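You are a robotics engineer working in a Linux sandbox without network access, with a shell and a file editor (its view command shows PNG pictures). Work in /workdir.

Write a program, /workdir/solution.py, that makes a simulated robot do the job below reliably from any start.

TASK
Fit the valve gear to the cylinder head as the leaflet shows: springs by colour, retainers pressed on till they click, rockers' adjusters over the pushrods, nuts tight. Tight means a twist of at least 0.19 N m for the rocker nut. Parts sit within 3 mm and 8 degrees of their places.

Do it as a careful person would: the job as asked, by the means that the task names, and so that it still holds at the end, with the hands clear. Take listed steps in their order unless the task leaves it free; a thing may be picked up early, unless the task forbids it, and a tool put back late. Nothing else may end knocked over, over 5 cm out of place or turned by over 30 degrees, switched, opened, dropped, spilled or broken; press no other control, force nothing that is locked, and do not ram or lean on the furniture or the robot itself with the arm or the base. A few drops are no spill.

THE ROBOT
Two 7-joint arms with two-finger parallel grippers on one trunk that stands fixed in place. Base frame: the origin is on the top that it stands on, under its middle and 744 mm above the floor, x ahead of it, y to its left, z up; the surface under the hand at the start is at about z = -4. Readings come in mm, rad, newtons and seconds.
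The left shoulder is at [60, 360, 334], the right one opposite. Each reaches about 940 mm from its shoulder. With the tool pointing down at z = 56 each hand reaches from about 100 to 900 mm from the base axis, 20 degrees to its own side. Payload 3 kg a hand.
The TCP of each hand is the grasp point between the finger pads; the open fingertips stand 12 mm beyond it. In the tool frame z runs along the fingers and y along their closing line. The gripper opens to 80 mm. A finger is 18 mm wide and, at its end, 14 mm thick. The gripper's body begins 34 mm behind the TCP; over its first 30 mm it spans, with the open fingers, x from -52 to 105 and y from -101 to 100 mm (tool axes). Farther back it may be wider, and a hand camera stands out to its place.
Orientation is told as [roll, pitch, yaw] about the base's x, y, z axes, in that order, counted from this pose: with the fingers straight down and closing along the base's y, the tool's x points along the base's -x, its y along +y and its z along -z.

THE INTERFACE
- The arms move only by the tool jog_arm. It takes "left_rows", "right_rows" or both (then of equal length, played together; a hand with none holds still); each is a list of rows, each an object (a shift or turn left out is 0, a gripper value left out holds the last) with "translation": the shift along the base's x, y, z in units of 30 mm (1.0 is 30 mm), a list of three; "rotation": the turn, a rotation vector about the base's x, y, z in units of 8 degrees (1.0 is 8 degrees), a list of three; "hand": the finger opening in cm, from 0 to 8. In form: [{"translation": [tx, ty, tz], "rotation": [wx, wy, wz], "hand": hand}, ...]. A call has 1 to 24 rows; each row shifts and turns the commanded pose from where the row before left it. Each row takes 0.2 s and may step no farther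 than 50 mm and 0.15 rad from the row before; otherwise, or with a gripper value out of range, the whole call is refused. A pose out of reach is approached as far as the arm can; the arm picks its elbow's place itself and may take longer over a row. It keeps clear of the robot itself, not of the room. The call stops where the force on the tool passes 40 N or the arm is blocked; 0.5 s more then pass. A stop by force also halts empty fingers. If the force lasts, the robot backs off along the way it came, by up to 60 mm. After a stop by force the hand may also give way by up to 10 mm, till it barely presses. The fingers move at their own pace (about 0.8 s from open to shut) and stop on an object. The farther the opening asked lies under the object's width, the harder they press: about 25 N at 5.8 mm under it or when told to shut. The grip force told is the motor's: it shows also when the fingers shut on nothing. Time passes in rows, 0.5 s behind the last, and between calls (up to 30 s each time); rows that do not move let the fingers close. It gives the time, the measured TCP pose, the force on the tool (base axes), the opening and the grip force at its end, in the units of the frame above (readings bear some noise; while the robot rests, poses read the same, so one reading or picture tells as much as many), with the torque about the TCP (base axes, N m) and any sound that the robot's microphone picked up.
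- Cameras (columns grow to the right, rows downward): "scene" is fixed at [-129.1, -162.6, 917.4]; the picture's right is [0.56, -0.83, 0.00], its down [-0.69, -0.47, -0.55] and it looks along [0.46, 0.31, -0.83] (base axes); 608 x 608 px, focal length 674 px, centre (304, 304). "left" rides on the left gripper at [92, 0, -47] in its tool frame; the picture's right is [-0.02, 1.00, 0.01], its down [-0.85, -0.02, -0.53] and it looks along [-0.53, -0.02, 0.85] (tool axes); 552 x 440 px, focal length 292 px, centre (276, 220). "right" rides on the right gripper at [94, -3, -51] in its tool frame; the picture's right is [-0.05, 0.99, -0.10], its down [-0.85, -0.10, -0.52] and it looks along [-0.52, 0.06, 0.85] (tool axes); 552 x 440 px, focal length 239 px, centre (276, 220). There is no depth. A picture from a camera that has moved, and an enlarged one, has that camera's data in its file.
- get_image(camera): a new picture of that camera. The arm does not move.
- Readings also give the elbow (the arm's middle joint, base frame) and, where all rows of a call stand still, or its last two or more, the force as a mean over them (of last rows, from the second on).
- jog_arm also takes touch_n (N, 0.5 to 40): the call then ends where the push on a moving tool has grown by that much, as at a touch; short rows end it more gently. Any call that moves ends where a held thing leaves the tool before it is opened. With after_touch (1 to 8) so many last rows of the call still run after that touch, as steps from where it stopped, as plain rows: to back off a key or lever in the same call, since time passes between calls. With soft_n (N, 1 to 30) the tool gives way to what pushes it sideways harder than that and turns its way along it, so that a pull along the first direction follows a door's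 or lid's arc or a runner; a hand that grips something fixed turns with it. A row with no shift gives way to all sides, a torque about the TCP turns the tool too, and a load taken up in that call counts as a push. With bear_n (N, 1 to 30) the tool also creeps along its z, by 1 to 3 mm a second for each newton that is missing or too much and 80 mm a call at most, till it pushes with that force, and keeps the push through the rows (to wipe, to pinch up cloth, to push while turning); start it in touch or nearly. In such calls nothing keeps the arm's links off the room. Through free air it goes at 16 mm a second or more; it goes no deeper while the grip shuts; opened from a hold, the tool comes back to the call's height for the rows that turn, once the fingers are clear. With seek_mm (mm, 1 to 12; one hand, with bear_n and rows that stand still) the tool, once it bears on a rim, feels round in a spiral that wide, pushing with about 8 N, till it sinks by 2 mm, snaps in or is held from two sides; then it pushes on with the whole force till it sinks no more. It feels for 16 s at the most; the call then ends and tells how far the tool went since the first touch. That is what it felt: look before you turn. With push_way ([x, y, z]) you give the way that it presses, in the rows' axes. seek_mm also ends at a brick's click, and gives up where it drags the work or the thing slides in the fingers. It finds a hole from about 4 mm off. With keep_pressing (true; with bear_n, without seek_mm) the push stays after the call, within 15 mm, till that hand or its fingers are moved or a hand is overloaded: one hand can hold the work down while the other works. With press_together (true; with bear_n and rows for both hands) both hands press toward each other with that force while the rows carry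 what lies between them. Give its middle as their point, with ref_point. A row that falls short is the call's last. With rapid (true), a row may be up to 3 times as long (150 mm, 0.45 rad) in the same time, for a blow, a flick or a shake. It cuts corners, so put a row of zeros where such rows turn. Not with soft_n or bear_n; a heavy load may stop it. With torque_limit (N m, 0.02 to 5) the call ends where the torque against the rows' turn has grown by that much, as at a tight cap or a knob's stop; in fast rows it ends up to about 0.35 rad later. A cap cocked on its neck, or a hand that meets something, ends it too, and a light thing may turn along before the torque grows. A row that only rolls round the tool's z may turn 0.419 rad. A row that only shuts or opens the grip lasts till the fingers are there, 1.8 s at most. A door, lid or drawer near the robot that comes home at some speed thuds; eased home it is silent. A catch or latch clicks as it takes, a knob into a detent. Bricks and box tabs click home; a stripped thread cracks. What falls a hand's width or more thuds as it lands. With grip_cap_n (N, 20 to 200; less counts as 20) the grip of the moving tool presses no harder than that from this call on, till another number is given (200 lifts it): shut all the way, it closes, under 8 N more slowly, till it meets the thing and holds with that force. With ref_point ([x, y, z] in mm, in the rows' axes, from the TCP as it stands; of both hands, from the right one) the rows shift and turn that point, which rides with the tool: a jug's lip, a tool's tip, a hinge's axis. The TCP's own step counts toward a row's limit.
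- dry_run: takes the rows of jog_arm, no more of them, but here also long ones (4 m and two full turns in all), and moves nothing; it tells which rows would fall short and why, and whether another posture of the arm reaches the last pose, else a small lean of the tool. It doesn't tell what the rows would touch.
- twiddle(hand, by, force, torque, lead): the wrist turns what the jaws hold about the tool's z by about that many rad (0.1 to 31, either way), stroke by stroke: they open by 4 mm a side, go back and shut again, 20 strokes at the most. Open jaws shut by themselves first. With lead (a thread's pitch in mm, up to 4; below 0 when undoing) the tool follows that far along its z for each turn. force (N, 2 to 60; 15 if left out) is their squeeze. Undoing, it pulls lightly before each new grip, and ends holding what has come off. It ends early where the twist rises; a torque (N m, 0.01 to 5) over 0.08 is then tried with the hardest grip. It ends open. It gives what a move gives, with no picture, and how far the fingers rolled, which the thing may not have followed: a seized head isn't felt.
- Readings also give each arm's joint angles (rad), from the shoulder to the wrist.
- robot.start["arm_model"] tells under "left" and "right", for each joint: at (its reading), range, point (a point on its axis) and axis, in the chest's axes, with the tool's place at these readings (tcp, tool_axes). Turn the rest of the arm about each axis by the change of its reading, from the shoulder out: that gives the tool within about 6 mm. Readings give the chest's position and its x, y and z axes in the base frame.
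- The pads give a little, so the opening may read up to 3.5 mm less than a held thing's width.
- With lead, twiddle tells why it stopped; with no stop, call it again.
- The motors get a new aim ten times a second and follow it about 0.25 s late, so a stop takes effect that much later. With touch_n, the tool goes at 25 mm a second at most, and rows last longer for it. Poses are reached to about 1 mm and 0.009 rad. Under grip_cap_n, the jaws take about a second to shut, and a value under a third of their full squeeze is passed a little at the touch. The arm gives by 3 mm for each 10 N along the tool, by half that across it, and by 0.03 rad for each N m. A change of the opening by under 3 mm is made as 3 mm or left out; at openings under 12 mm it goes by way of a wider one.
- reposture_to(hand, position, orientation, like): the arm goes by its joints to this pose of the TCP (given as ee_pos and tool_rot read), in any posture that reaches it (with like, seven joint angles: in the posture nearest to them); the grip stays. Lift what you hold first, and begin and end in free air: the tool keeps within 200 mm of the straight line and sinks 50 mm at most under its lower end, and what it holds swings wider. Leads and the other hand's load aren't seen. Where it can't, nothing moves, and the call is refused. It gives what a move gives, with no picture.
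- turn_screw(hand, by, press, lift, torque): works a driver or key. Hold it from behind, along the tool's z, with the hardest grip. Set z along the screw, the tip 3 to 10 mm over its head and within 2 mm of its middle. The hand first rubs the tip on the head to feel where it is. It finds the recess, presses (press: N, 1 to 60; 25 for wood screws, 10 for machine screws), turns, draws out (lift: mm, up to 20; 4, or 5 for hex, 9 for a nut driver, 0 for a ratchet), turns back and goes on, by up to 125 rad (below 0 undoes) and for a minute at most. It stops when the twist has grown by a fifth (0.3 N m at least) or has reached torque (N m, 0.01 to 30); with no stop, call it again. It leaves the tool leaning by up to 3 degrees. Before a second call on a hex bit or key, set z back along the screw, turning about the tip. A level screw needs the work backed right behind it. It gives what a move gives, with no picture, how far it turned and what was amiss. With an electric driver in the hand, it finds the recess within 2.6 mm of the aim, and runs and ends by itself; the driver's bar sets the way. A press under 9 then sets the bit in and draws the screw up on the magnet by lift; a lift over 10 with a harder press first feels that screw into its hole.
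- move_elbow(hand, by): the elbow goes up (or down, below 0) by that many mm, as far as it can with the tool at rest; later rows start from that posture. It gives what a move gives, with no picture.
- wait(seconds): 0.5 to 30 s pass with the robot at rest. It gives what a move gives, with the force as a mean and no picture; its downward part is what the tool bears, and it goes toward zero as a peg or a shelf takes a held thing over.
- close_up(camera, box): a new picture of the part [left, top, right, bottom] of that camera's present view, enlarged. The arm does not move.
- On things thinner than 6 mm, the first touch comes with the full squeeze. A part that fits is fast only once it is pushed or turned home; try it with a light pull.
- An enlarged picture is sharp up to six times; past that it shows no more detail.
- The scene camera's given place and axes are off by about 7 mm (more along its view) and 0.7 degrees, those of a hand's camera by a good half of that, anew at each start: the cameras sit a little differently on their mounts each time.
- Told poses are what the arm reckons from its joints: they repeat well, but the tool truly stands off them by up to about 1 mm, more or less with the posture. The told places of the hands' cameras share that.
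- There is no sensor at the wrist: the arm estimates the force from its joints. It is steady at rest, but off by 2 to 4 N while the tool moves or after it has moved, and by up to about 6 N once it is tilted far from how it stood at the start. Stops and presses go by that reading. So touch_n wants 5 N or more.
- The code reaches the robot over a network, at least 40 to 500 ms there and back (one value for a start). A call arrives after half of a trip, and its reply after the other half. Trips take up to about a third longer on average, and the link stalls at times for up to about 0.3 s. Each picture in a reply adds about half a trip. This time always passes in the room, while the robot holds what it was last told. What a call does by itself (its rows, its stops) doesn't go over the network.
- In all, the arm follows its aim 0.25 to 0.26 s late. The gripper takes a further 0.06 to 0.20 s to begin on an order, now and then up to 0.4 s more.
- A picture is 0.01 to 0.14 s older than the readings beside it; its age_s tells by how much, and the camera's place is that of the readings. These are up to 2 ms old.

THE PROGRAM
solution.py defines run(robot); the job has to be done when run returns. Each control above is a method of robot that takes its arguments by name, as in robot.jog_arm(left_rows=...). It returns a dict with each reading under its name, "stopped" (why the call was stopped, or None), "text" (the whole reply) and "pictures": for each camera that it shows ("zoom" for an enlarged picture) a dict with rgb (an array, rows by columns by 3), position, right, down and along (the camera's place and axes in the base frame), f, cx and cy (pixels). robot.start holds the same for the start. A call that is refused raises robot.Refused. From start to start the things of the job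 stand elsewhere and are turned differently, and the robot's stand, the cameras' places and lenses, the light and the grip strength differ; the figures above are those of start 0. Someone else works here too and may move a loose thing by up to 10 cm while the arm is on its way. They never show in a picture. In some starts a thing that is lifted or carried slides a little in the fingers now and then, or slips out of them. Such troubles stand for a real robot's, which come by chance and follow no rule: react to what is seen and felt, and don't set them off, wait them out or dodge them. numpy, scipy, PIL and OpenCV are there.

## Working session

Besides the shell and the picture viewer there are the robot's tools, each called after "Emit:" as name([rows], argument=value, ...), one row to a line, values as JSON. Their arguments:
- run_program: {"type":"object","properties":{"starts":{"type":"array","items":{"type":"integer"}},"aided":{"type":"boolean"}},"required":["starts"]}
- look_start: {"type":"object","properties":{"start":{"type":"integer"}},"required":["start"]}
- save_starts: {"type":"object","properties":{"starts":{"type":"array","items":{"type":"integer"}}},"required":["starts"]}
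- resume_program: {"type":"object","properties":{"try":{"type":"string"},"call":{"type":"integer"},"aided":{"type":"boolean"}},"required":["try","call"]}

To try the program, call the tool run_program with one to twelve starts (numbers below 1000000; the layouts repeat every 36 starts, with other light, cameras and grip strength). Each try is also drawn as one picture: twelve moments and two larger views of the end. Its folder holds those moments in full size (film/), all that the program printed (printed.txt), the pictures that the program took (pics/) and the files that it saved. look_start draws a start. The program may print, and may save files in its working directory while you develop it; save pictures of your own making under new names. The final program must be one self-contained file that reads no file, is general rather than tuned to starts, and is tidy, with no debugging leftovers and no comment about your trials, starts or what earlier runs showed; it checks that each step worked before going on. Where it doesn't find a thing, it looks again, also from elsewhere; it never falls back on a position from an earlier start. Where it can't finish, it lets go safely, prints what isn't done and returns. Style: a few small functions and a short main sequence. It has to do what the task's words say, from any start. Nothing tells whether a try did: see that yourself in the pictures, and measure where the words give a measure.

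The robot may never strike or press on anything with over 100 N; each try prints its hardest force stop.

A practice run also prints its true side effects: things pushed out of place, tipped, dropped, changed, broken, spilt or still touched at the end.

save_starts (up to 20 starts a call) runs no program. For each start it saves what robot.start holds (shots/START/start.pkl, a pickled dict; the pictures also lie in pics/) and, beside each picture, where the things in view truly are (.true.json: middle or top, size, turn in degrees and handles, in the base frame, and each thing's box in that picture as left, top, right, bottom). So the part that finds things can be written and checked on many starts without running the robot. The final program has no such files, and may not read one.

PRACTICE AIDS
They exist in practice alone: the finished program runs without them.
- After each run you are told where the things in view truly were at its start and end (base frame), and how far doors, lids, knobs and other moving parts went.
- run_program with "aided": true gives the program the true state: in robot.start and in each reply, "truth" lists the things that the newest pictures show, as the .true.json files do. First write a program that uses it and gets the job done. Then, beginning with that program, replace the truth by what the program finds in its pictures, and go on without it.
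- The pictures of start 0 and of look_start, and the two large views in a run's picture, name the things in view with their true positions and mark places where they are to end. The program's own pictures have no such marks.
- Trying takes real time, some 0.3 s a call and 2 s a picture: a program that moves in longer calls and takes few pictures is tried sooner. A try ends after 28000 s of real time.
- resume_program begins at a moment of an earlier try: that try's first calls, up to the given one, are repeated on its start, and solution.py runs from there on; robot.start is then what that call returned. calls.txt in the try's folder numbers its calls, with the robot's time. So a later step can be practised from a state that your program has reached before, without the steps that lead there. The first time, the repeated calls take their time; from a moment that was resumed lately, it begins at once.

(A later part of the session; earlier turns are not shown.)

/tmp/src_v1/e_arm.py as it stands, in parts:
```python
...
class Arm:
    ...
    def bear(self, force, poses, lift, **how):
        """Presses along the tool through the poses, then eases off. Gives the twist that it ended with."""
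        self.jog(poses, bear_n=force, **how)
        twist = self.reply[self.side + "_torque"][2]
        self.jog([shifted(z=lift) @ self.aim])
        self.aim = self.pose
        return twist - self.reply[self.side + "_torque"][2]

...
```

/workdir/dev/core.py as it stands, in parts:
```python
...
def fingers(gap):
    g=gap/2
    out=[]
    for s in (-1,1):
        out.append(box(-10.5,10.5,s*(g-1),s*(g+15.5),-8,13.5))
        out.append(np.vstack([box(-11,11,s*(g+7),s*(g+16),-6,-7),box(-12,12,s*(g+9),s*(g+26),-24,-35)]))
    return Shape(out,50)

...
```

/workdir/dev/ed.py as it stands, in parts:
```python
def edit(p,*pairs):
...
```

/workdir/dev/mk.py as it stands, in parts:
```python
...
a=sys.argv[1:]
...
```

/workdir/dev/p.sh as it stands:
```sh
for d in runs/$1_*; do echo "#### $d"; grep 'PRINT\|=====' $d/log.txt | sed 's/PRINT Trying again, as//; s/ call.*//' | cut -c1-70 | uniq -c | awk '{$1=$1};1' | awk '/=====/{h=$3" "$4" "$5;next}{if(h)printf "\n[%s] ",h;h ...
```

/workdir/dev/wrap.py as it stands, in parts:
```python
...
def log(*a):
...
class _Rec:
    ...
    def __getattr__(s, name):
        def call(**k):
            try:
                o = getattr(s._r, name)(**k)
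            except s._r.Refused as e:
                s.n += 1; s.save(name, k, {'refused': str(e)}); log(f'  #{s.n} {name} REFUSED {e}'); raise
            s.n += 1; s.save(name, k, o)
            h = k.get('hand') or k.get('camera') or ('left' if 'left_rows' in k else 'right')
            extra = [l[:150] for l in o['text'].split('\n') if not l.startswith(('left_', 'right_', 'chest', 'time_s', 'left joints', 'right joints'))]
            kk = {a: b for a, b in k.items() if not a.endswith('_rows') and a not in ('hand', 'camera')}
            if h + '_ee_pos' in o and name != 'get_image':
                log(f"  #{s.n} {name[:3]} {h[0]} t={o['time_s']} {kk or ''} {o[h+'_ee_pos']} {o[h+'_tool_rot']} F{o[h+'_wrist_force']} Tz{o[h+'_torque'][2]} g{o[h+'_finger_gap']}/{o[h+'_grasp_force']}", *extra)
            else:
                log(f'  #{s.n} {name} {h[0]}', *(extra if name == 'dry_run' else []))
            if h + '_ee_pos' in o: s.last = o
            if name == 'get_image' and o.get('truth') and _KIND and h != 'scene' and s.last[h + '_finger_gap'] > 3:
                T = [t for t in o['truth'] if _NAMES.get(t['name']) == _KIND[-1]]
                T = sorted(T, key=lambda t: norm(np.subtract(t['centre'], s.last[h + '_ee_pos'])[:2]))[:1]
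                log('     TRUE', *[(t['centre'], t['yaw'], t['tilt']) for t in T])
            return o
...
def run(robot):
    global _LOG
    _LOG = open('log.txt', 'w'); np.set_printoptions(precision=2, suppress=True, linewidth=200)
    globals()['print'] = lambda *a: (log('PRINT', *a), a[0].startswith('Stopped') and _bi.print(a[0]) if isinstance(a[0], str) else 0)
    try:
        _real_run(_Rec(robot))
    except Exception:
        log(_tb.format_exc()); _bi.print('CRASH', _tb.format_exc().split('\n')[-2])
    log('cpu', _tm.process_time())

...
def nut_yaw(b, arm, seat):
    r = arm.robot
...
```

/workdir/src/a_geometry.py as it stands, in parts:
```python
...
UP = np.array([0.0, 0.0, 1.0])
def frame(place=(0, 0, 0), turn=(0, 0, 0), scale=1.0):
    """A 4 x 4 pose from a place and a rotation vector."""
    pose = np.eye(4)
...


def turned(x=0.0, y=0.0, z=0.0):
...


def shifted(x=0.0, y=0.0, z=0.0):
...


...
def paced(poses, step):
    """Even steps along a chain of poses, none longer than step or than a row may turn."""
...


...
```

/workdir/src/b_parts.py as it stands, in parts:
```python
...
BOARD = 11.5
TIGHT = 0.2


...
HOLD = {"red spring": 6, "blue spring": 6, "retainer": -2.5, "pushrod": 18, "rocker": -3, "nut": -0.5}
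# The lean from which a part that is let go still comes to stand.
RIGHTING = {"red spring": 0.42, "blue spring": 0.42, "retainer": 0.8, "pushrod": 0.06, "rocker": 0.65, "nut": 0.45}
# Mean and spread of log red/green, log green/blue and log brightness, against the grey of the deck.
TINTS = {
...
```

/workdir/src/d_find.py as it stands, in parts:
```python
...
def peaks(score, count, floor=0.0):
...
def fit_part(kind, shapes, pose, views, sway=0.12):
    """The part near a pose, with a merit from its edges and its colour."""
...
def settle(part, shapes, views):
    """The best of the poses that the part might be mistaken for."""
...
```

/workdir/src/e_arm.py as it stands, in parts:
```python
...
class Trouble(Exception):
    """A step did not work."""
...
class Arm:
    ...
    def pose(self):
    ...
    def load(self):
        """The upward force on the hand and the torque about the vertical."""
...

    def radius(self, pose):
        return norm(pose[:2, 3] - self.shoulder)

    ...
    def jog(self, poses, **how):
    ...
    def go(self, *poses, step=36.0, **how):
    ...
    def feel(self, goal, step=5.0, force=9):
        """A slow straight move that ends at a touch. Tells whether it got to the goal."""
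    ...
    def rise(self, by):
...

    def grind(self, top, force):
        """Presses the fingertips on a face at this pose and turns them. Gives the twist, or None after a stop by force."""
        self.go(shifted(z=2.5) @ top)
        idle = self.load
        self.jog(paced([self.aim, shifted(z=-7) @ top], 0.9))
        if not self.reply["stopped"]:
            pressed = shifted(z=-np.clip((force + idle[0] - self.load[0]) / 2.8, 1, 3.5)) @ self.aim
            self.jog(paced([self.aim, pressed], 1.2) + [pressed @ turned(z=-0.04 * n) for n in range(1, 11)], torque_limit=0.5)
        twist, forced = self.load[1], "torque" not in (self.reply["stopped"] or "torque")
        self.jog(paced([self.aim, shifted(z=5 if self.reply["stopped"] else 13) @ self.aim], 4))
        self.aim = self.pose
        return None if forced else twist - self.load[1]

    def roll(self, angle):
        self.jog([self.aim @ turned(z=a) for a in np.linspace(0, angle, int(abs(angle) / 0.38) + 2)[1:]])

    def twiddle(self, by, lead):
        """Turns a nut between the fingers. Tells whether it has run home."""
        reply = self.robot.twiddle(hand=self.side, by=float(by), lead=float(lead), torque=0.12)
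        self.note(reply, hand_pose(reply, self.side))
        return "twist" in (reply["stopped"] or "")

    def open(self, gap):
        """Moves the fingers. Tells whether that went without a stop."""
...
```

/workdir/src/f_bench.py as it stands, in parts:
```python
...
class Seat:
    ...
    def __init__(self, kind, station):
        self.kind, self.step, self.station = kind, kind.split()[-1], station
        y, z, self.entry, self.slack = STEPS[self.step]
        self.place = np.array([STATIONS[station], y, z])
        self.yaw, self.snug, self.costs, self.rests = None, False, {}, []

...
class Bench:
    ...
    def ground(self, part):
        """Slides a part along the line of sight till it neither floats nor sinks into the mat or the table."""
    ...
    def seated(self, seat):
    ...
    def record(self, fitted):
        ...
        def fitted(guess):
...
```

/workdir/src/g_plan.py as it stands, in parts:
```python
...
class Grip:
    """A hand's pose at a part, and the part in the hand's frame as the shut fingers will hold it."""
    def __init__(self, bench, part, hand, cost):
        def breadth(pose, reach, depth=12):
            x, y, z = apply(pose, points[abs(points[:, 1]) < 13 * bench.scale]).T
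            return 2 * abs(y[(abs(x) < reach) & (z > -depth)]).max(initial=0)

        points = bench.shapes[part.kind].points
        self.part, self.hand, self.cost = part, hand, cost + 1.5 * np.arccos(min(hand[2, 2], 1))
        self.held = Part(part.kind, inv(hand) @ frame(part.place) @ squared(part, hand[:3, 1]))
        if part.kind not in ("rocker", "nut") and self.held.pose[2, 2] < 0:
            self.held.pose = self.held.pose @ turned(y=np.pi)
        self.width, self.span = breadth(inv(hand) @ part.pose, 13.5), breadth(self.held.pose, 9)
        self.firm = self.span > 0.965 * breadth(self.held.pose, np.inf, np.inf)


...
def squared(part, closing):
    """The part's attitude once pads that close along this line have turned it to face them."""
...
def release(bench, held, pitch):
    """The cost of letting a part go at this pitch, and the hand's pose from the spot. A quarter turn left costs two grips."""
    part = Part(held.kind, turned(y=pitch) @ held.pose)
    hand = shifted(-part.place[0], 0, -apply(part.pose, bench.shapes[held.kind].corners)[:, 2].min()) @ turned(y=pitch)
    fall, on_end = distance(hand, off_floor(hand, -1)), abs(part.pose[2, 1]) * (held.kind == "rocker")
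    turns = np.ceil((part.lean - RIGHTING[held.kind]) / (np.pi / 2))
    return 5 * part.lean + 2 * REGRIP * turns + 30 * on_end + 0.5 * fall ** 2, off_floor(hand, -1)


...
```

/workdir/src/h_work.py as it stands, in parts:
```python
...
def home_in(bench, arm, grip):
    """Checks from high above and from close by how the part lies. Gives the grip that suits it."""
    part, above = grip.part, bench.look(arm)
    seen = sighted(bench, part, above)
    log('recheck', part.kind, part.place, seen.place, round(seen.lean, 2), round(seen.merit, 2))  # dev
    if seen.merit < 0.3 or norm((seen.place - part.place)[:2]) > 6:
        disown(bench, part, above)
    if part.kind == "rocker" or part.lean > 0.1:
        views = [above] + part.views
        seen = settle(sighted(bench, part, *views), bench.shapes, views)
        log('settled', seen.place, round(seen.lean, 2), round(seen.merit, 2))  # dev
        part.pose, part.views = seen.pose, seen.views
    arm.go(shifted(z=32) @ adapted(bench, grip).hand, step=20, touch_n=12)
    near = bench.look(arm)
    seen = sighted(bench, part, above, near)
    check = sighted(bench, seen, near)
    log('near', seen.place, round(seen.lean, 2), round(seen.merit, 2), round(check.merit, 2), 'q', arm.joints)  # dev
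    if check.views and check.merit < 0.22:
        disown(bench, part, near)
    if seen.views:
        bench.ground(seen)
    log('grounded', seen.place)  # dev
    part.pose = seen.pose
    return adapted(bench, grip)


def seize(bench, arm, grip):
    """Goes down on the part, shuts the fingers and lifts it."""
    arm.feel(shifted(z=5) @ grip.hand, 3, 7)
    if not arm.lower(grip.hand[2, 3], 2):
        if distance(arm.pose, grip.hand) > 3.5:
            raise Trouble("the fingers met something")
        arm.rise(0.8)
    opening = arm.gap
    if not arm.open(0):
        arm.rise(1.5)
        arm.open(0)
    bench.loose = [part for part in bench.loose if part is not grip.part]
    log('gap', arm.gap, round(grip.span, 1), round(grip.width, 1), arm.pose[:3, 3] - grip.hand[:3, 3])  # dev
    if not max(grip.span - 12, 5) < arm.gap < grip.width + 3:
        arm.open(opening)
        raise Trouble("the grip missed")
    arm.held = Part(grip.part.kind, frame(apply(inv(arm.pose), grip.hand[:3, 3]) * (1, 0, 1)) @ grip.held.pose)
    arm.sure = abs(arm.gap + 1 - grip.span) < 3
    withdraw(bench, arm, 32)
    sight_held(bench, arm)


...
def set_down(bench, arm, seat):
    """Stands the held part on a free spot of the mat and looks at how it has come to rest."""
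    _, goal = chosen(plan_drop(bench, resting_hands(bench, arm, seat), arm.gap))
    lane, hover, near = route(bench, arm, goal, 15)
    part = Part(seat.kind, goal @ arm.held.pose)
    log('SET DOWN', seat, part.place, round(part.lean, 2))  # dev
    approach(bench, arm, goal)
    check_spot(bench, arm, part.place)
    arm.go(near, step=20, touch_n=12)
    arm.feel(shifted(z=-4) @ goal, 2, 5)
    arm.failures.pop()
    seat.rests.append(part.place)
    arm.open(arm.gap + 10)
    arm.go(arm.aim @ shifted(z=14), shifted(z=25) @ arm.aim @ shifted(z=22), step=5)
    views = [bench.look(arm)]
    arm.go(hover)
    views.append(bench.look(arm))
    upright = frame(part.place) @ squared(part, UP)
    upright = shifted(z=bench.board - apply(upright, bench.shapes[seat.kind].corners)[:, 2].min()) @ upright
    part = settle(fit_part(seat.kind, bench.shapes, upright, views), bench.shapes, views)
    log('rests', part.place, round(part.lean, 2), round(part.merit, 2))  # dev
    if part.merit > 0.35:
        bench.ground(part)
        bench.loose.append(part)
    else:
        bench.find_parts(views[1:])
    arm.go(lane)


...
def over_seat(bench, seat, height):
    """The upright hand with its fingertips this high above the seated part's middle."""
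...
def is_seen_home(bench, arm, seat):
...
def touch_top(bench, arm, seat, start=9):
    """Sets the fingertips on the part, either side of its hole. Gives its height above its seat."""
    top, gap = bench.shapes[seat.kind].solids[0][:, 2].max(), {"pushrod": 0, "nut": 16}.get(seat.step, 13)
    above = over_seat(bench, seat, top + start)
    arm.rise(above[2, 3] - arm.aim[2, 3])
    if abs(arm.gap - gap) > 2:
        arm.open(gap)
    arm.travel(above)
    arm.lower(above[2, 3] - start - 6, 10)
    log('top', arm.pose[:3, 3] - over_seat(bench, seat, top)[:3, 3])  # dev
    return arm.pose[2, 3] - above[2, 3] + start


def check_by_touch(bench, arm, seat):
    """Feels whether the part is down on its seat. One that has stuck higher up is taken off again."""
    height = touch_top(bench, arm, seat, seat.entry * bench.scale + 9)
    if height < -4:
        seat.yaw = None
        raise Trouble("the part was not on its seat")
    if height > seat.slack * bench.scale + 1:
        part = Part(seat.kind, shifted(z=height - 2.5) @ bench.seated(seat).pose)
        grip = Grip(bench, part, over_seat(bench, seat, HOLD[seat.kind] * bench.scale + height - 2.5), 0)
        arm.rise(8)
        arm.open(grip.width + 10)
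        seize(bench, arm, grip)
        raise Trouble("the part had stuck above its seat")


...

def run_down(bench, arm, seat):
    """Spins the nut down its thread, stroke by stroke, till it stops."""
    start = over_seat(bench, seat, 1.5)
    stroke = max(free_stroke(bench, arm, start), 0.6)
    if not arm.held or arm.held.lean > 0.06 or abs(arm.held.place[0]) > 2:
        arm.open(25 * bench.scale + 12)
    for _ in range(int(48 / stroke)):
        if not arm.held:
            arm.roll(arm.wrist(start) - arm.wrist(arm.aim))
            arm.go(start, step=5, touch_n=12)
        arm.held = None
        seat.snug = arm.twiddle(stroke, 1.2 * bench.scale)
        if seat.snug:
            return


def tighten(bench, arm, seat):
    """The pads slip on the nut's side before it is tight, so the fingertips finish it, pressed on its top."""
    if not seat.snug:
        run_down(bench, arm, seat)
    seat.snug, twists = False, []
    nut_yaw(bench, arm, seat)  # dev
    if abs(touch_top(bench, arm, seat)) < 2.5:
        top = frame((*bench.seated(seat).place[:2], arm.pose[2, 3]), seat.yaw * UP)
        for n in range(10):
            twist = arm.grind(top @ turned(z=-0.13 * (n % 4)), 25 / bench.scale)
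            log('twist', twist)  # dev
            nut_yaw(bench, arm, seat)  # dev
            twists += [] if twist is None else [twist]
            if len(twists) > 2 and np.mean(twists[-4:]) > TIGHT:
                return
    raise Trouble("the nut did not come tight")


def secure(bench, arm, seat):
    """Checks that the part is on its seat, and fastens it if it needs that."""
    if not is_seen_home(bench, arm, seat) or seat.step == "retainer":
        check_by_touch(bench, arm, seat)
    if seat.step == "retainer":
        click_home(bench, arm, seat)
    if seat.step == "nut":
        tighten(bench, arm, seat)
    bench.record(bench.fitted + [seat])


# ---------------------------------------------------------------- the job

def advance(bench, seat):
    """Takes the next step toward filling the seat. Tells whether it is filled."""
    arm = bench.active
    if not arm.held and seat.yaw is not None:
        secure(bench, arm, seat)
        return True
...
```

View /tmp/a.png

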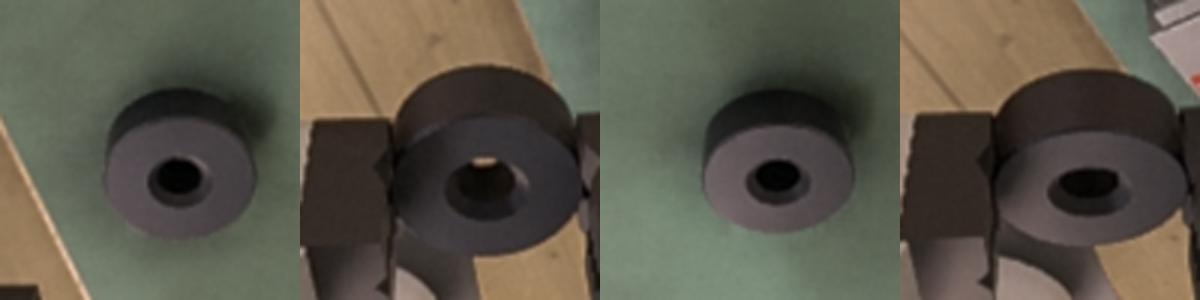

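```bash
cd /workdir; cat src/d_find.py
```

```text
# ---------------------------------------------------------------- finding loose parts

class Part:
    def __init__(self, kind, pose, merit=0.0, views=()):
        self.kind, self.pose, self.merit, self.views = kind, pose, merit, list(views)

    @property
    def place(self):
        return self.pose[:3, 3]

    @property
    def lean(self):
        """How far the part is from standing the way it is fitted."""
        up = self.pose[2, 2] if self.kind in ("rocker", "nut") else abs(self.pose[2, 2])
        return np.arccos(np.clip(up, -1, 1))


def peaks(score, count, floor=0.0):
    rows, cols = np.nonzero((score >= cv2.dilate(score, np.ones((9, 9)))) & (score > floor))
    return np.c_[cols, rows][np.argsort(-score[rows, cols])[:count]]


def spots(image, size):
    return cv2.GaussianBlur(image, (0, 0), size) - cv2.GaussianBlur(image, (0, 0), 2 * size)


def silhouette(view, shape, pose, margin=0):
    """A mask of the shape as the view has it, and the pixel of the mask's corner."""
    corners = [view.pixels(apply(pose, solid)) for solid in shape.solids]
    low, high = (np.clip(f(np.vstack(corners), axis=0), -200, 800).astype(int) for f in (np.min, np.max))
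    mask = np.zeros((high - low + 2 * margin + 2)[::-1], np.uint8)
    for pixels in corners:
        cv2.fillConvexPoly(mask, cv2.convexHull(np.int32((pixels - low + margin) * 8)), 1, shift=3)
    return mask, low - margin


def attitudes(kind):
    """The ways in which a loose part can lie."""
    lying = turned(x=np.pi / 2)
    if kind == "rocker":
        return [turned(z=a) @ turned(y=roll) for a in np.arange(16) * np.pi / 16 for roll in (0, np.pi / 2)]
    return [np.eye(4)] + [turned(z=a) @ lying for a in np.arange(16) * np.pi / (8 if kind == "nut" else 16)]


def covering_poses(view, like, shape, poses):
    """Each pose shifted to where the shape best covers a patch of colour, and the contrast there."""
    padded = cv2.copyMakeBorder(like, 300, 500, 300, 400, cv2.BORDER_CONSTANT, value=0.3)
    for pose in poses:
        slack = int(10 * view.focal / distance(view.pose, pose))
        mask, corner = silhouette(view, shape, pose, 5)
        rim = cv2.dilate(mask, np.ones((9, 9))) - mask
        (left, top), (rows, cols) = corner + 300 - slack, np.add(mask.shape, 2 * slack)
        score = cv2.matchTemplate(padded[top:top + rows, left:left + cols],
                                  np.float32(mask / max(mask.sum(), 1) - rim / max(rim.sum(), 1)), cv2.TM_CCORR)
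        _, best, _, at = cv2.minMaxLoc(score)
        place = view.on_level([view.pixels(pose[:3, 3]) + at - slack], pose[2, 3])[0]
        yield best, frame(place - pose[:3, 3]) @ pose


def part_guesses(view, kind, shape, ground):
    """Rough poses of parts of one kind, each with its contrast."""
    like = view.semblance(kind)
    size = view.focal / (view.pose[2, 3] - ground)
    patches = spots(like * view.clear(), 5 * size)
    resting = [(attitude, ground - apply(attitude, shape.corners)[:, 2].min()) for attitude in attitudes(kind)]
    for seed in peaks(patches, 25, 0.08):
        if in_work_area(view.on_level([seed], ground + 20)[0]):
            poses = [frame(view.on_level([seed], z)[0]) @ attitude for attitude, z in resting]
            first, *others = covering_poses(view, like, shape, poses)
            yield from (found for found in (first, max(others, key=lambda f: f[0])) if found[0] > 0.33)
            if kind == "pushrod":
                half = shape.corners[:, 2].max()
                yield 3 * patches[seed[1], seed[0]], frame(view.on_level([seed], ground + 4 + 2 * half)[0] - half * UP)


def in_work_area(place):
    from_foot = np.abs(place[:2]) - (60, 357)
    on_robot = norm(from_foot) < 110 or (abs(from_foot) < (102, 95)).all() or norm(place[:2]) < 85
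    return 30 < place[0] < 700 and abs(place[1]) < 740 and not on_robot


def colour_share(kind, points, views):
    """How much of what the views show at these points has the kind's colour."""
    shares = [likeness(view.colours(view.pixels(points)), kind)[view.shows(points)] for view in views]
    return np.concatenate(shares + [[0.0]]).mean()


def contrast(kind, shape, pose, view):
    """How much more the part's silhouette has its colour than the rim round it."""
    mask, corner = silhouette(view, shape, pose, 6)
    rim = cv2.dilate(mask, np.ones((11, 11))) - cv2.dilate(mask, np.ones((3, 3)))
    shares = []
    for area in (mask, rim):
        pixels = np.argwhere(area)[::3, ::-1] + corner
        pixels = pixels[(pixels >= 0).all(1) & (pixels < view.rgb.shape[1::-1]).all(1)]
        pixels = pixels[view.unhanded[pixels[:, 1], pixels[:, 0]] > 0]
        shares.append(view.semblance(kind, (pixels[:, 1], pixels[:, 0])).sum() / (len(pixels) + 1))
    return shares[0] - shares[1]


def fit_part(kind, shapes, pose, views, sway=0.12):
    """The part near a pose, with a merit from its edges and its colour."""
    shape, sway = (shapes["rod top"], 0) if kind == "pushrod" and pose[2, 2] > 0.95 else (shapes[kind], sway)
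    views = sorted(views, key=lambda view: distance(view.pose, pose))
    views = list(itertools.islice((view for view in views if view.shows(apply(pose, shape.points[::9])).mean() > 0.3), 4))
    if not views:
        return Part(kind, pose)
    reaches = np.geomspace(max(4, 5 * views[0].focal / distance(views[0].pose, pose)), 1.7, 6)
    pose, support = fit(shape, pose, views, [3, 3, 3, sway, sway, 0.1 * (kind == "rocker")], reaches)
    merit = support * np.clip(0.4 + 1.3 * np.mean([contrast(kind, shape, pose, view) for view in views]), 0, 1)
    if kind == "rocker":
        locknut = shape.solids[4] * (0.7, 1, 1)
        merit += 0.3 * np.subtract(*[colour_share("nut", apply(pose, locknut * (1, end, 1)), views) for end in (1, -1)])
    return Part(kind, pose, merit, views)


def lookalikes(kind):
    """Rounds of turns after which a part looks much the same."""
    if kind == "rocker":
        rolls = [turned(z=end) @ turned(y=roll) for end in (0, np.pi) for roll in np.arange(8) * np.pi / 4]
        return [rolls, [turned(x=pitch) for pitch in (-0.25, 0, 0.25)], rolls[:8]]
    leans = [turned(0.7 * np.cos(a), 0.7 * np.sin(a)) for a in np.arange(6) * np.pi / 3]
    return [[]] if kind == "pushrod" else [leans, [turned(x=np.pi)]]


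def settle(part, shapes, views):
    """The best of the poses that the part might be mistaken for."""
    def best(poses):
        return max([part] + [fit_part(part.kind, shapes, pose, views) for pose in poses], key=lambda rival: rival.merit)

    if part.merit < 0.5:
        part = best(shifted(x, y) @ part.pose for x, y in ((6, 0), (-6, 0), (0, 6), (0, -6)))
    if part.kind not in ("rocker", "pushrod"):
        part = best(frame(part.place + z * UP) for z in (-10, -4, 2))
        part = best(frame(part.place) @ attitude for attitude in attitudes(part.kind)[1::2] if part.merit < 0.5)
    for turns in lookalikes(part.kind):
        part = best(part.pose @ turn for turn in turns)
        part = best(shifted(z=z) @ part.pose for z in (-5, 5))
    if part.kind != "rocker" and part.lean < 0.35:
        part = fit_part(part.kind, shapes, frame(part.place), views, sway=0)
    return part


def head_guesses(view, level=52):
    """Poses of the head from rows of four evenly spaced bores or labels."""
    r, g, b = np.log(view.rgb + 25).transpose(2, 0, 1)
    size = 4 * view.focal / (view.pose[2, 3] - level)
    for score, y in ((-spots(r + g + b, size), SPAN), (spots(r + b - 2 * g, size) + abs(spots(r - b, size)), LABEL_Y)):
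        points = view.on_level(peaks(score, 40), level)
            scale = norm(b - a) / np.ptp(STATIONS)
            if 0.85 < scale < 1.15 and all(norm(points - a - t * (b - a), axis=1).min() < 4 for t in (1 / 3, 2 / 3)):
                yield frame((a + b) / 2, np.arctan2(*(b - a)[1::-1]) * UP, scale) @ shifted(y=-y)


def calibrate(shape, poses, views, spread, reaches):
    """Fits a camera's mount along with a shape's place, yaw and size. Gives support, mount and the first pose."""
    def placed(pose, x):
        return pose @ frame(x[6:9], x[9] * UP, 1 + x[10])

    def sighting(pose, view):
        return shape, view, lambda x: view.pose @ inv(view.pose @ frame(x[:3], x[3:6])) @ placed(pose, x)

    best, support = adjust([sighting(pose, view) for pose, view in zip(poses, views)], spread, reaches)
    return support, frame(best[:3], best[3:6]), placed(poses[0], best)


def large_patches(view, kind):
    patch = cv2.morphologyEx(np.uint8(likeness(view.rgb, kind) > 0.4) * view.clear(), cv2.MORPH_CLOSE, np.ones((7, 7)))
    mask = np.zeros_like(patch)
    for line in cv2.findContours(patch, cv2.RETR_EXTERNAL, cv2.CHAIN_APPROX_SIMPLE)[0]:
        if cv2.contourArea(line) > 1500:
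            cv2.fillPoly(mask, [cv2.convexHull(line) if kind == "paper" else line], 1)
    return mask


def bulk(views, kind, table, height):
    """Points on the outside of what the views' large patches of one colour may be, sloping away from the robot."""
    axes = np.arange(150, 720, 10), np.arange(-780, 780, 10), table + np.arange(10, height, 10)
    grid = np.stack(np.meshgrid(*axes, indexing="ij"), -1)
    votes = np.zeros((2, *grid.shape[:3]))
    for view in views:
        pixels = np.float32(view.pixels(grid)).reshape(len(grid), -1, 2)
        mask, clear = large_patches(view, kind), cv2.erode(view.clear(), np.ones((21, 21)), borderValue=0)
        votes += [cv2.remap(m * clear, pixels, None, cv2.INTER_NEAREST).reshape(grid.shape[:3]) for m in (mask, 1 - mask)]
    full = np.logical_and.accumulate(votes[1] <= 0.3 * votes[0], axis=2)
    foot = cv2.morphologyEx(np.uint8(full[..., 0] & (votes[0, ..., 0] > 0)), cv2.MORPH_OPEN, np.ones((3, 3)))
    full &= grid[..., 2] - table < 19 * (np.cumsum(foot, 0) * foot)[..., None]
    return grid[full & ~ndimage.binary_erosion(full)]
```

```bash
cd /workdir; cp -r src dev/src_bak5; cat dev/ed.py; cd dev; python3 - <<'E'
from ed import edit
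edit('b_parts.py',
('TIGHT = 0.2\n','TIGHT = 0.21\n'),
('''# The lean from which a part that is let go still comes to stand.
RIGHTING = {"red spring": 0.42, "blue spring": 0.42, "retainer": 0.8, "pushrod": 0.06, "rocker": 0.65, "nut": 0.45}
''','''# The leans up to which a part that is let go comes to stand, and to rest on its side.
RIGHTING = {"red spring": [0.42], "blue spring": [0.42], "retainer": [0.8, 1.86], "pushrod": [0.06],
            "rocker": [0.65, 2.22], "nut": [0.45, 2.02]}
'''))
edit('d_find.py',
(('class Part:','def peaks('),'''class Part:
    """A sided part has a top. A retainer's faces look alike, so its top is known only once it has failed to click."""

    def __init__(self, kind, pose, merit=0.0, views=(), sided=False):
        self.kind, self.pose, self.merit, self.views = kind, pose, merit, list(views)
        self.sided = sided or kind in ("rocker", "nut")

    @property
    def place(self):
        return self.pose[:3, 3]

    @property
    def lean(self):
        """How far the part is from standing the way it is fitted."""
        return np.arccos(np.clip(self.pose[2, 2] if self.sided else abs(self.pose[2, 2]), -1, 1))

    def at(self, pose):
        return Part(self.kind, pose, sided=self.sided)

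    def move_to(self, pose):
        """Takes over a pose from the pictures, keeping what they can't show."""
        swapped = self.kind == "retainer" and pose[:3, 2] @ self.pose[:3, 2] < 0
        self.pose = pose @ turned(x=np.pi * swapped)


'''))
edit('g_plan.py',
('''        self.held = Part(part.kind, inv(hand) @ frame(part.place) @ squared(part, hand[:3, 1]))
        if part.kind not in ("rocker", "nut") and self.held.pose[2, 2] < 0:''','''        self.held = part.at(inv(hand) @ frame(part.place) @ squared(part, hand[:3, 1]))
        if not part.sided and self.held.pose[2, 2] < 0:'''),
('part = Part(held.kind, turned(y=pitch) @ held.pose)','part = held.at(turned(y=pitch) @ held.pose)'),
('np.ceil((part.lean - RIGHTING[held.kind]) / (np.pi / 2))','np.searchsorted(RIGHTING[held.kind], part.lean)'))
edit('f_bench.py',('self.yaw, self.snug, self.costs, self.rests = None, False, {}, []','self.yaw, self.snug, self.setbacks, self.costs, self.rests = None, False, 0, {}, []'))
edit('e_arm.py',
(('    @property\n    def load(self):','    def radius('),'''    @property
    def push(self):
        return self.reply[self.side + "_wrist_force"][2]

'''),
(('    def grind(','    def roll('),'''    def grind(self, top, force, torque):
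        """Presses the fingertips on a face and turns them. Gives whether they met the torque, and their drift along x."""
        self.go(shifted(z=2.5) @ top)
        idle = self.push
        self.jog(paced([self.aim, shifted(z=-7) @ top], 0.9))
        start = self.pose
        if not self.reply["stopped"]:
            pressed = shifted(z=-np.clip((force + idle - self.push) / 2.8, 1, 3.5)) @ self.aim
            self.jog(paced([self.aim, pressed], 1.2) + [pressed @ turned(z=-0.04 * n) for n in range(1, 11)], torque_limit=torque)
        stop, drift = self.reply["stopped"] or "", (inv(start) @ self.pose)[0, 3]
        self.jog(paced([self.aim, shifted(z=5 if stop else 13) @ self.aim], 4))
        self.aim = self.pose
        return "torque" in stop, drift

'''),
('''    def twiddle(self, by, lead):
        """Turns a nut between the fingers. Tells whether it has run home."""''','''    def twiddle(self, by, lead, torque):
        """Turns a nut between the fingers. Tells whether it has met the torque."""'''),
('torque=0.12)','torque=torque)'))
edit('h_work.py',
('''        part.pose, part.views = seen.pose, seen.views
''','''        part.views = seen.views
        part.move_to(seen.pose)
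'''),
('''    part.pose = seen.pose
    return adapted''','''    part.move_to(seen.pose)
    return adapted'''),
('arm.held = Part(grip.part.kind, frame(','arm.held = grip.held.at(frame('),
('part = Part(seat.kind, goal @ arm.held.pose)','part = arm.held.at(goal @ arm.held.pose)'),
(('    part = settle(fit_part(seat.kind, bench.shapes, upright','        bench.ground(part)'),'''    seen = settle(fit_part(seat.kind, bench.shapes, upright, views), bench.shapes, views)
    log('rests', seen.place, round(seen.lean, 2), round(seen.merit, 2))  # dev
    if seen.merit > 0.35:
        part.merit, part.views = seen.merit, seen.views
        part.move_to(seen.pose)
'''),
('{"pushrod": 0, "nut": 16}','{"pushrod": 0, "nut": 17.5 * bench.scale}'),
(('def check_by_touch(','def run_down('),'''def take_back(bench, arm, seat, part):
    height = part.place[2] - bench.seated(seat).place[2]
    grip = Grip(bench, part, over_seat(bench, seat, HOLD[seat.kind] * bench.scale + height), 0)
    arm.rise(8)
    arm.open(grip.width + 10)
    seize(bench, arm, grip)


def check_by_touch(bench, arm, seat):
    """Feels whether the part is down on its seat. One that has stuck higher up is taken off again."""
    height = touch_top(bench, arm, seat, seat.entry * bench.scale + 9)
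    if height < -4:
        seat.yaw = None
        raise Trouble("the part was not on its seat")
    if height > seat.slack * bench.scale + 1:
        take_back(bench, arm, seat, Part(seat.kind, shifted(z=height - 2.5) @ bench.seated(seat).pose))
        raise Trouble("the part had stuck above its seat")


def click_home(bench, arm, seat):
    """Presses the retainer down with the fingertips. Tells whether it has clicked."""
    for force in (27, 32):
        if not arm.clicked:
            arm.feel(shifted(z=-18) @ arm.aim, 1, force)
            log('pressed', arm.pose[2, 3] - over_seat(bench, seat, 4.5 * bench.scale)[2, 3], arm.clicked)  # dev
    return arm.clicked


'''),
(('        seat.snug = arm.twiddle(','# ---------------------------------------------------------------- the job'),'''        if seat.snug:
            arm.twiddle(0.6, 0.1, 1.6 * TIGHT)
            return
        seat.snug = arm.twiddle(stroke, 1.2 * bench.scale, TIGHT / 2)
        if seat.snug: nut_yaw(bench, arm, seat)  # dev


def tighten(bench, arm, seat):
    """Pads may slip on the nut's side before it is tight, so the fingertips finish it from above. Tells whether it is."""
    if not seat.snug:
        run_down(bench, arm, seat)
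    seat.snug, tilt, stops = False, 0, 0
    nut_yaw(bench, arm, seat)  # dev
    if abs(touch_top(bench, arm, seat)) > 3:
        return False
    top = frame((*bench.seated(seat).place[:2], arm.pose[2, 3]), seat.yaw * UP)
    for n, torque in enumerate(TIGHT * np.linspace(1.3, 1, 12)):
        stopped, drift = arm.grind(top @ turned(z=-0.13 * (n % 3)) @ turned(x=tilt), 25 / bench.scale, float(torque))
        log('twist', f'{"S" * stopped}d{drift:.1f}t{1000 * tilt:.0f}')  # dev
        nut_yaw(bench, arm, seat)  # dev
        # The hand drifts where it pivots on one fingertip; a tilt brings the other one to bear.
        tilt, stops = np.clip(tilt - 0.003 * drift, -0.05, 0.05), stops + stopped
        if stops == 3:
            break
    return stops > 0


def secure(bench, arm, seat):
    """Checks that the part is on its seat, and fastens it. A retainer that does not click is upside down."""
    if not is_seen_home(bench, arm, seat) or seat.step == "retainer":
        check_by_touch(bench, arm, seat)
    fasten = {"retainer": click_home, "nut": tighten}.get(seat.step)
    if fasten and not fasten(bench, arm, seat):
        seat.setbacks += 1
        if seat.setbacks < 3:
            if seat.step == "retainer":
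                take_back(bench, arm, seat, Part(seat.kind, bench.seated(seat).pose @ turned(x=np.pi), sided=True))
            raise Trouble(f"{seat} did not come fast")
        print(f"Not done: {seat} is on its seat, but may not be fast.")
    bench.record(bench.fitted + [seat])


'''))
s=open('wrap.py').read()
s=s.replace("""    globals()['print'] = lambda *a: (log('PRINT', *a), a[0].startswith('Stopped') and _bi.print(a[0]) if isinstance(a[0], str) else 0)
""","""    said = []
    def pr(*a):
        log('PRINT', *a); said.append((len(_KIND), a[0]))
        if a[0].startswith(('Stopped', 'Not done')): _bi.print(a[0])
        if said.count(said[-1]) > 5: raise RuntimeError('dev cap: ' + a[0])
    globals()['print'] = pr
""").replace("""        def call(**k):
""","""        def call(**k):
            if s.n > 2000: raise RuntimeError('dev cap: calls')
""")
open('wrap.py','w').write(s)
E
cd ..; sed -n '/^def run_down/,/^def tighten/p' src/h_work.py; python3 dev/mk.py; grep -n "Seat(" src/*.py | cut -c1-140
```

```text
def edit(p,*pairs):
    p='/workdir/src/'+p.split('/')[-1]; s=open(p).read()
    for a,b in pairs:
        if isinstance(a,tuple):
            i=s.index(a[0]); j=s.index(a[1],i) if a[1] else len(s); s=s[:i]+b+s[j:]
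        else:
            assert a in s,a
            s=s.replace(a,b)
    open(p,'w').write(s)
def run_down(bench, arm, seat):
    """Spins the nut down its thread, stroke by stroke, till it stops."""
    start = over_seat(bench, seat, 1.5)
    stroke = max(free_stroke(bench, arm, start), 0.6)
    if not arm.held or arm.held.lean > 0.06 or abs(arm.held.place[0]) > 2:
        arm.open(25 * bench.scale + 12)
    for _ in range(int(48 / stroke)):
        if not arm.held:
            arm.roll(arm.wrist(start) - arm.wrist(arm.aim))
            arm.go(start, step=5, touch_n=12)
        arm.held = None
        if seat.snug:
            arm.twiddle(0.6, 0.1, 1.6 * TIGHT)
            return
        seat.snug = arm.twiddle(stroke, 1.2 * bench.scale, TIGHT / 2)
        if seat.snug: nut_yaw(bench, arm, seat)  # dev


def tighten(bench, arm, seat):
LINT name nut_yaw
LINT global run_down nut_yaw
LINT global tighten nut_yaw
src/g_plan.py:254:        seat = Seat(part.kind, 0)
src/h_work.py:355:        set_down(bench, arm, Seat(arm.held.kind, 0))
src/h_work.py:367:        set_down(bench, bench.active, Seat(bench.active.held.kind, 0))
src/h_work.py:410:        set_down(bench, arm, Seat(arm.held.kind, 0))
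src/h_work.py:419:            seats = [Seat(colour if step == "spring" else step, n) for n, colour in enumerate(bench.colours)]
```

```bash
cd /workdir; python3 dev/mk.py - - "_only(b, seat)"; cat >> solution.py <<'E'
def _only(b, seat):
    if not _KIND:
        b.flip = any(p.kind == 'retainer' and norm(p.place[:2] - (147, 199)) < 15 for p in b.loose)
        if b.flip:
            for p in b.loose:
                if p.kind == 'retainer' and norm(p.place[:2] - (147, 199)) > 15: p.merit = -20
    if b.flip: return seat.station == 0 and seat.step in ('spring', 'retainer')
    return seat.step in ('rocker', 'nut') and seat.station < 2
E
cat > dev/n.sh <<'E'
for d in runs/$1*; do echo "### $d"; awk '/===== nut 1/,0' $d/log.txt | grep -a '^twist\|^NUT (\|^top\|=====\| twi .*rose\|0.336' | sed -E 's/^twist //; s/^NUT \([0-9.]*, ([-0-9]*).*/<\1>/; s/^top.*/|/; s/ call.*/:/; s/^  #.*0.336.*rose.*/T!/; s/^  #.*0.336.*/T/; s/^  #.*rose.*/snug/' | tr '\n' ' ' | sed 's/=====/\n/g' | cut -c1-${2:-400}; echo; done
E
```

```text
LINT name nut_yaw
LINT global run_down nut_yaw
LINT global tighten nut_yaw
```

Emit:
run_program(starts=[60,66,52,53], aided=true)

```text
start 60: the program ran to its end; ended at 832 s after 353 calls; force stops 0; side effects: none; picture: runs/039_start60/film.png
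truly, at the start (base frame, mm): cylinder head middle [305.0, 0.0, 69.0], turned -87.0 degrees; red valve spring middle [326.0, 247.0, 27.0], turned -67.0 degrees; pushrod middle [428.0, 208.0, 49.0], turned 178.0 degrees; rocker arm middle [446.0, -245.0, 21.0], turned -111.0 degrees; blue valve spring middle [350.0, 360.0, 27.0], turned -171.0 degrees; pushrod middle [422.0, 259.0, 49.0], turned -85.0 degrees; rocker arm middle [498.0, -283.0, 16.0], turned -36.0 degrees; blue valve spring middle [351.0, 196.0, 27.0], turned 8.0 degrees; pushrod middle [417.0, 310.0, 49.0], turned -144.0 degrees; rocker arm middle [354.0, -281.0, 21.0], turned 113.0 degrees; red valve spring middle [304.0, 305.0, 27.0], turned -109.0 degrees; pushrod middle [411.0, 361.0, 49.0], turned 30.0 degrees; rocker arm middle [242.0, -347.0, 21.0], turned 97.0 degrees; spring retainer middle [161.0, 255.0, 3.0], turned -67.0 degrees; rocker nut middle [221.0, -160.0, 19.0], turned 49.0 degrees; spring retainer middle [244.0, 294.0, 14.0], turned -28.0 degrees
truly, at the end (base frame, mm): cylinder head middle [306.0, -1.0, 69.0], turned -88.0 degrees; red valve spring middle [327.0, 247.0, 27.0], turned -67.0 degrees; pushrod middle [428.0, 208.0, 49.0], turned 178.0 degrees; rocker arm middle [301.0, 79.0, 109.0], turned -88.0 degrees; blue valve spring middle [350.0, 360.0, 27.0], turned -171.0 degrees; pushrod middle [423.0, 259.0, 49.0], turned -85.0 degrees; rocker arm middle [499.0, -283.0, 16.0], turned -34.0 degrees; blue valve spring middle [351.0, 196.0, 27.0], turned 8.0 degrees; pushrod middle [417.0, 310.0, 49.0], turned -144.0 degrees; rocker arm middle [303.0, 26.0, 109.0], turned -88.0 degrees; red valve spring middle [304.0, 305.0, 27.0], turned -109.0 degrees; pushrod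 middle [412.0, 360.0, 49.0], turned 30.0 degrees; rocker arm middle [243.0, -347.0, 21.0], turned 97.0 degrees; spring retainer middle [161.0, 255.0, 3.0], turned -67.0 degrees; rocker nut middle [301.0, 79.0, 125.0], turned 66.0 degrees; spring retainer middle [244.0, 294.0, 14.0], turned -28.0 degrees

start 66: the program ran to its end; ended at 877 s after 372 calls; force stops 0; side effects: none; picture: runs/039_start66/film.png
truly, at the start (base frame, mm): cylinder head middle [278.0, -128.0, 63.0], turned -26.0 degrees; red valve spring middle [315.0, 61.0, 25.0], turned 109.0 degrees; pushrod middle [402.0, 33.0, 45.0], turned -25.0 degrees; rocker arm middle [380.0, -302.0, 20.0], turned -60.0 degrees; blue valve spring middle [311.0, 194.0, 25.0], turned -42.0 degrees; pushrod middle [388.0, 78.0, 45.0], turned 66.0 degrees; rocker arm middle [489.0, -496.0, 20.0], turned -141.0 degrees; blue valve spring middle [265.0, 96.0, 25.0], turned 84.0 degrees; pushrod middle [375.0, 122.0, 45.0], turned -93.0 degrees; rocker arm middle [379.0, -427.0, 20.0], turned -103.0 degrees; red valve spring middle [319.0, 119.0, 25.0], turned 28.0 degrees; pushrod middle [361.0, 166.0, 45.0], turned -138.0 degrees; rocker arm middle [354.0, -495.0, 20.0], turned 90.0 degrees; spring retainer middle [126.0, 122.0, 1.0], turned 103.0 degrees; rocker nut middle [295.0, -328.0, 18.0], turned 55.0 degrees; spring retainer middle [231.0, 130.0, 13.0], turned -62.0 degrees
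truly, at the end (base frame, mm): cylinder head middle [279.0, -127.0, 63.0], turned -26.0 degrees; red valve spring middle [315.0, 62.0, 25.0], turned 109.0 degrees; pushrod middle [402.0, 33.0, 45.0], turned -25.0 degrees; rocker arm middle [213.0, -96.0, 100.0], turned -26.0 degrees; blue valve spring middle [311.0, 194.0, 25.0], turned -42.0 degrees; pushrod middle [388.0, 78.0, 45.0], turned 66.0 degrees; rocker arm middle [256.0, -118.0, 100.0], turned -27.0 degrees; blue valve spring middle [265.0, 96.0, 25.0], turned 84.0 degrees; pushrod middle [375.0, 122.0, 45.0], turned -93.0 degrees; rocker arm middle [379.0, -427.0, 20.0], turned -103.0 degrees; red valve spring middle [319.0, 119.0, 25.0], turned 28.0 degrees; pushrod middle [361.0, 166.0, 45.0], turned -138.0 degrees; rocker arm middle [355.0, -495.0, 20.0], turned 90.0 degrees; spring retainer middle [126.0, 122.0, 1.0], turned 103.0 degrees; rocker nut middle [213.0, -96.0, 114.0], turned 103.0 degrees; spring retainer middle [231.0, 130.0, 13.0], turned -62.0 degrees

start 52: the program ran to its end; ended at 1193 s after 563 calls; force stops 0; side effects: none; picture: runs/039_start52/film.png
truly, at the start (base frame, mm): cylinder head middle [315.0, 89.0, 60.0], turned -85.0 degrees; red valve spring middle [373.0, 292.0, 21.0], turned 163.0 degrees; pushrod middle [423.0, 301.0, 42.0], turned -29.0 degrees; rocker arm middle [196.0, -263.0, 4.0], turned 3.0 degrees; blue valve spring middle [338.0, 338.0, 21.0], turned 63.0 degrees; pushrod middle [430.0, 348.0, 42.0], turned 83.0 degrees; rocker arm middle [427.0, -75.0, 16.0], turned -44.0 degrees; blue valve spring middle [371.0, 374.0, 21.0], turned 23.0 degrees; pushrod middle [438.0, 394.0, 42.0], turned 178.0 degrees; rocker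 arm middle [503.0, -204.0, 3.0], turned 66.0 degrees; red valve spring middle [317.0, 419.0, 21.0], turned 11.0 degrees; pushrod middle [445.0, 440.0, 42.0], turned 166.0 degrees; rocker arm middle [338.0, -270.0, 16.0], turned 51.0 degrees; rocker nut middle [271.0, -72.0, 14.0], turned -96.0 degrees; spring retainer middle [269.0, 373.0, 9.0], turned 45.0 degrees; rocker nut middle [224.0, -108.0, 14.0], turned -121.0 degrees
truly, at the end (base frame, mm): cylinder head middle [319.0, 92.0, 60.0], turned -86.0 degrees; red valve spring middle [373.0, 292.0, 21.0], turned 163.0 degrees; pushrod middle [424.0, 302.0, 42.0], turned -29.0 degrees; rocker arm middle [196.0, -263.0, 4.0], turned 3.0 degrees; blue valve spring middle [339.0, 338.0, 21.0], turned 63.0 degrees; pushrod middle [431.0, 348.0, 42.0], turned 83.0 degrees; rocker arm middle [317.0, 117.0, 96.0], turned -87.0 degrees; blue valve spring middle [371.0, 374.0, 21.0], turned 23.0 degrees; pushrod middle [439.0, 394.0, 42.0], turned 178.0 degrees; rocker arm middle [503.0, -204.0, 3.0], turned 53.0 degrees; red valve spring middle [317.0, 419.0, 21.0], turned 11.0 degrees; pushrod middle [446.0, 441.0, 42.0], turned 166.0 degrees; rocker arm middle [313.0, 165.0, 96.0], turned -87.0 degrees; rocker nut middle [313.0, 165.0, 111.0], turned 54.0 degrees; spring retainer middle [270.0, 374.0, 9.0], turned 45.0 degrees; rocker nut middle [190.0, -109.0, 2.0], turned -54.0 degrees
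Not done: nut 1 is on its seat, but may not be fast.

start 53: the program ran to its end; ended at 761 s after 371 calls; force stops 2, the hardest at 40 N; side effects: none; picture: runs/039_start53/film.png
truly, at the start (base frame, mm): cylinder head middle [322.0, -172.0, 68.0], turned -73.0 degrees; red valve spring middle [333.0, 2.0, 28.0], turned -57.0 degrees; pushrod middle [397.0, 28.0, 49.0], turned -146.0 degrees; rocker arm middle [511.0, -507.0, 22.0], turned 50.0 degrees; blue valve spring middle [282.0, 139.0, 28.0], turned -8.0 degrees; pushrod middle [387.0, 76.0, 49.0], turned 79.0 degrees; rocker arm middle [427.0, -89.0, 22.0], turned -62.0 degrees; blue valve spring middle [346.0, 46.0, 28.0], turned -52.0 degrees; pushrod middle [376.0, 124.0, 49.0], turned 46.0 degrees; rocker arm middle [265.0, -484.0, 13.0], turned -59.0 degrees; red valve spring middle [292.0, 85.0, 28.0], turned 91.0 degrees; pushrod middle [366.0, 172.0, 49.0], turned -142.0 degrees; rocker arm middle [586.0, -526.0, 10.0], turned -45.0 degrees; spring retainer middle [147.0, 199.0, 4.0], turned -2.0 degrees; rocker nut middle [331.0, -362.0, 20.0], turned -118.0 degrees; spring retainer middle [187.0, 86.0, 16.0], turned -37.0 degrees
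truly, at the end (base frame, mm): cylinder head middle [322.0, -172.0, 68.0], turned -73.0 degrees; red valve spring middle [269.0, -108.0, 73.0], turned 52.0 degrees; pushrod middle [397.0, 28.0, 49.0], turned -146.0 degrees; rocker arm middle [511.0, -507.0, 22.0], turned 50.0 degrees; blue valve spring middle [282.0, 139.0, 28.0], turned -9.0 degrees; pushrod middle [387.0, 76.0, 49.0], turned 79.0 degrees; rocker arm middle [427.0, -89.0, 22.0], turned -62.0 degrees; blue valve spring middle [346.0, 46.0, 28.0], turned -52.0 degrees; pushrod middle [376.0, 124.0, 49.0], turned 46.0 degrees; rocker arm middle [265.0, -484.0, 13.0], turned -58.0 degrees; red valve spring middle [268.0, 55.0, 28.0], turned 18.0 degrees; pushrod middle [366.0, 172.0, 49.0], turned -142.0 degrees; rocker arm middle [586.0, -526.0, 10.0], turned -45.0 degrees; spring retainer middle [268.0, -108.0, 95.0], turned -85.0 degrees; spring retainer middle [187.0, 86.0, 16.0], turned -37.0 degrees; rocker nut middle [286.0, -411.0, 20.0], turned -158.0 degrees
```

```bash
cd /workdir; sh dev/n.sh 039 900; sh dev/p.sh 039
```

```text
### runs/039_start52

 nut 1: snug <60> T <60> | d-3.5t0 <59> d-1.0t10 <59> d-1.4t14 <58> d-0.7t18 <58> d-0.9t20 <57> d-0.1t23 <57> d-0.4t23 <57> d-0.1t25 <57> d-0.2t25 <57> d-0.2t25 <57> d0.1t26 <57> d-1.0t26 <57> snug <56> T <56> | d-2.5t0 <56> d-2.1t8 <56> d-0.9t14 <56> d-1.6t17 <56> d-0.1t21 <55> d-0.1t22 <55> d-0.5t22 <55> d-0.3t23 <55> d-0.4t24 <55> d-0.4t26 <55> d-0.6t27 <55> d-0.4t29 <55> snug <55> T <55> | d-2.5t0 <55> d-1.2t7 <55> d-1.0t11 <54> d-0.8t14 <54> d-0.9t16 <54> d-0.2t19 <54> d-0.5t20 <54> d-0.2t21 <54> d-1.4t22 <54> d-0.2t26 <54> d0.2t27 <54> d0.1t26 <54> 
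 nut 2: snug T | d-1.6t0 d0.2t5 d-0.0t4 d-0.2t4 d-0.5t5 d1.3t7 d-1.1t3 d0.1t6 d1.1t6 d-0.9t2 d-0.4t5 Sd0.8t6 

### runs/039_start53

### runs/039_start60

 nut 1: snug <81> T <73> | d-0.9t0 <66> Sd0.7t3 <66> Sd1.0t1 <66> Sd0.1t-2 <66> 
 nut 2: snug T | d-1.2t0 d0.8t3 d0.1t1 d-1.2t1 Sd0.5t4 d1.6t3 Sd0.3t-2 d-0.1t-3 d0.6t-3 Sd-0.4t-4 

### runs/039_start66

 nut 1: T snug <116> <116> | Sd-0.9t0 <107> d-1.5t3 <106> Sd0.4t7 <106> d-1.4t6 <103> Sd0.2t10 <103> 
 nut 2: T snug | Sd-2.6t0 d-0.8t8 d-1.2t10 d-0.9t14 Sd0.4t16 Sd0.5t15 

#### runs/039_start52
[rocker 2 ] 1 the part was not where it had been seen. 
[nut 1 ] 2 nut 1 did not come fast. 1 PRINT Not done: nut 1 is on its seat, but may not be fast. 
#### runs/039_start53
[red spring 1] 1 the part has tilted in the fingers. 
[retainer 1 ] 2 retainer 1 did not come fast. 
#### runs/039_start60
[rocker 2 ] 1 the part was not where it had been seen. 
#### runs/039_start66
```

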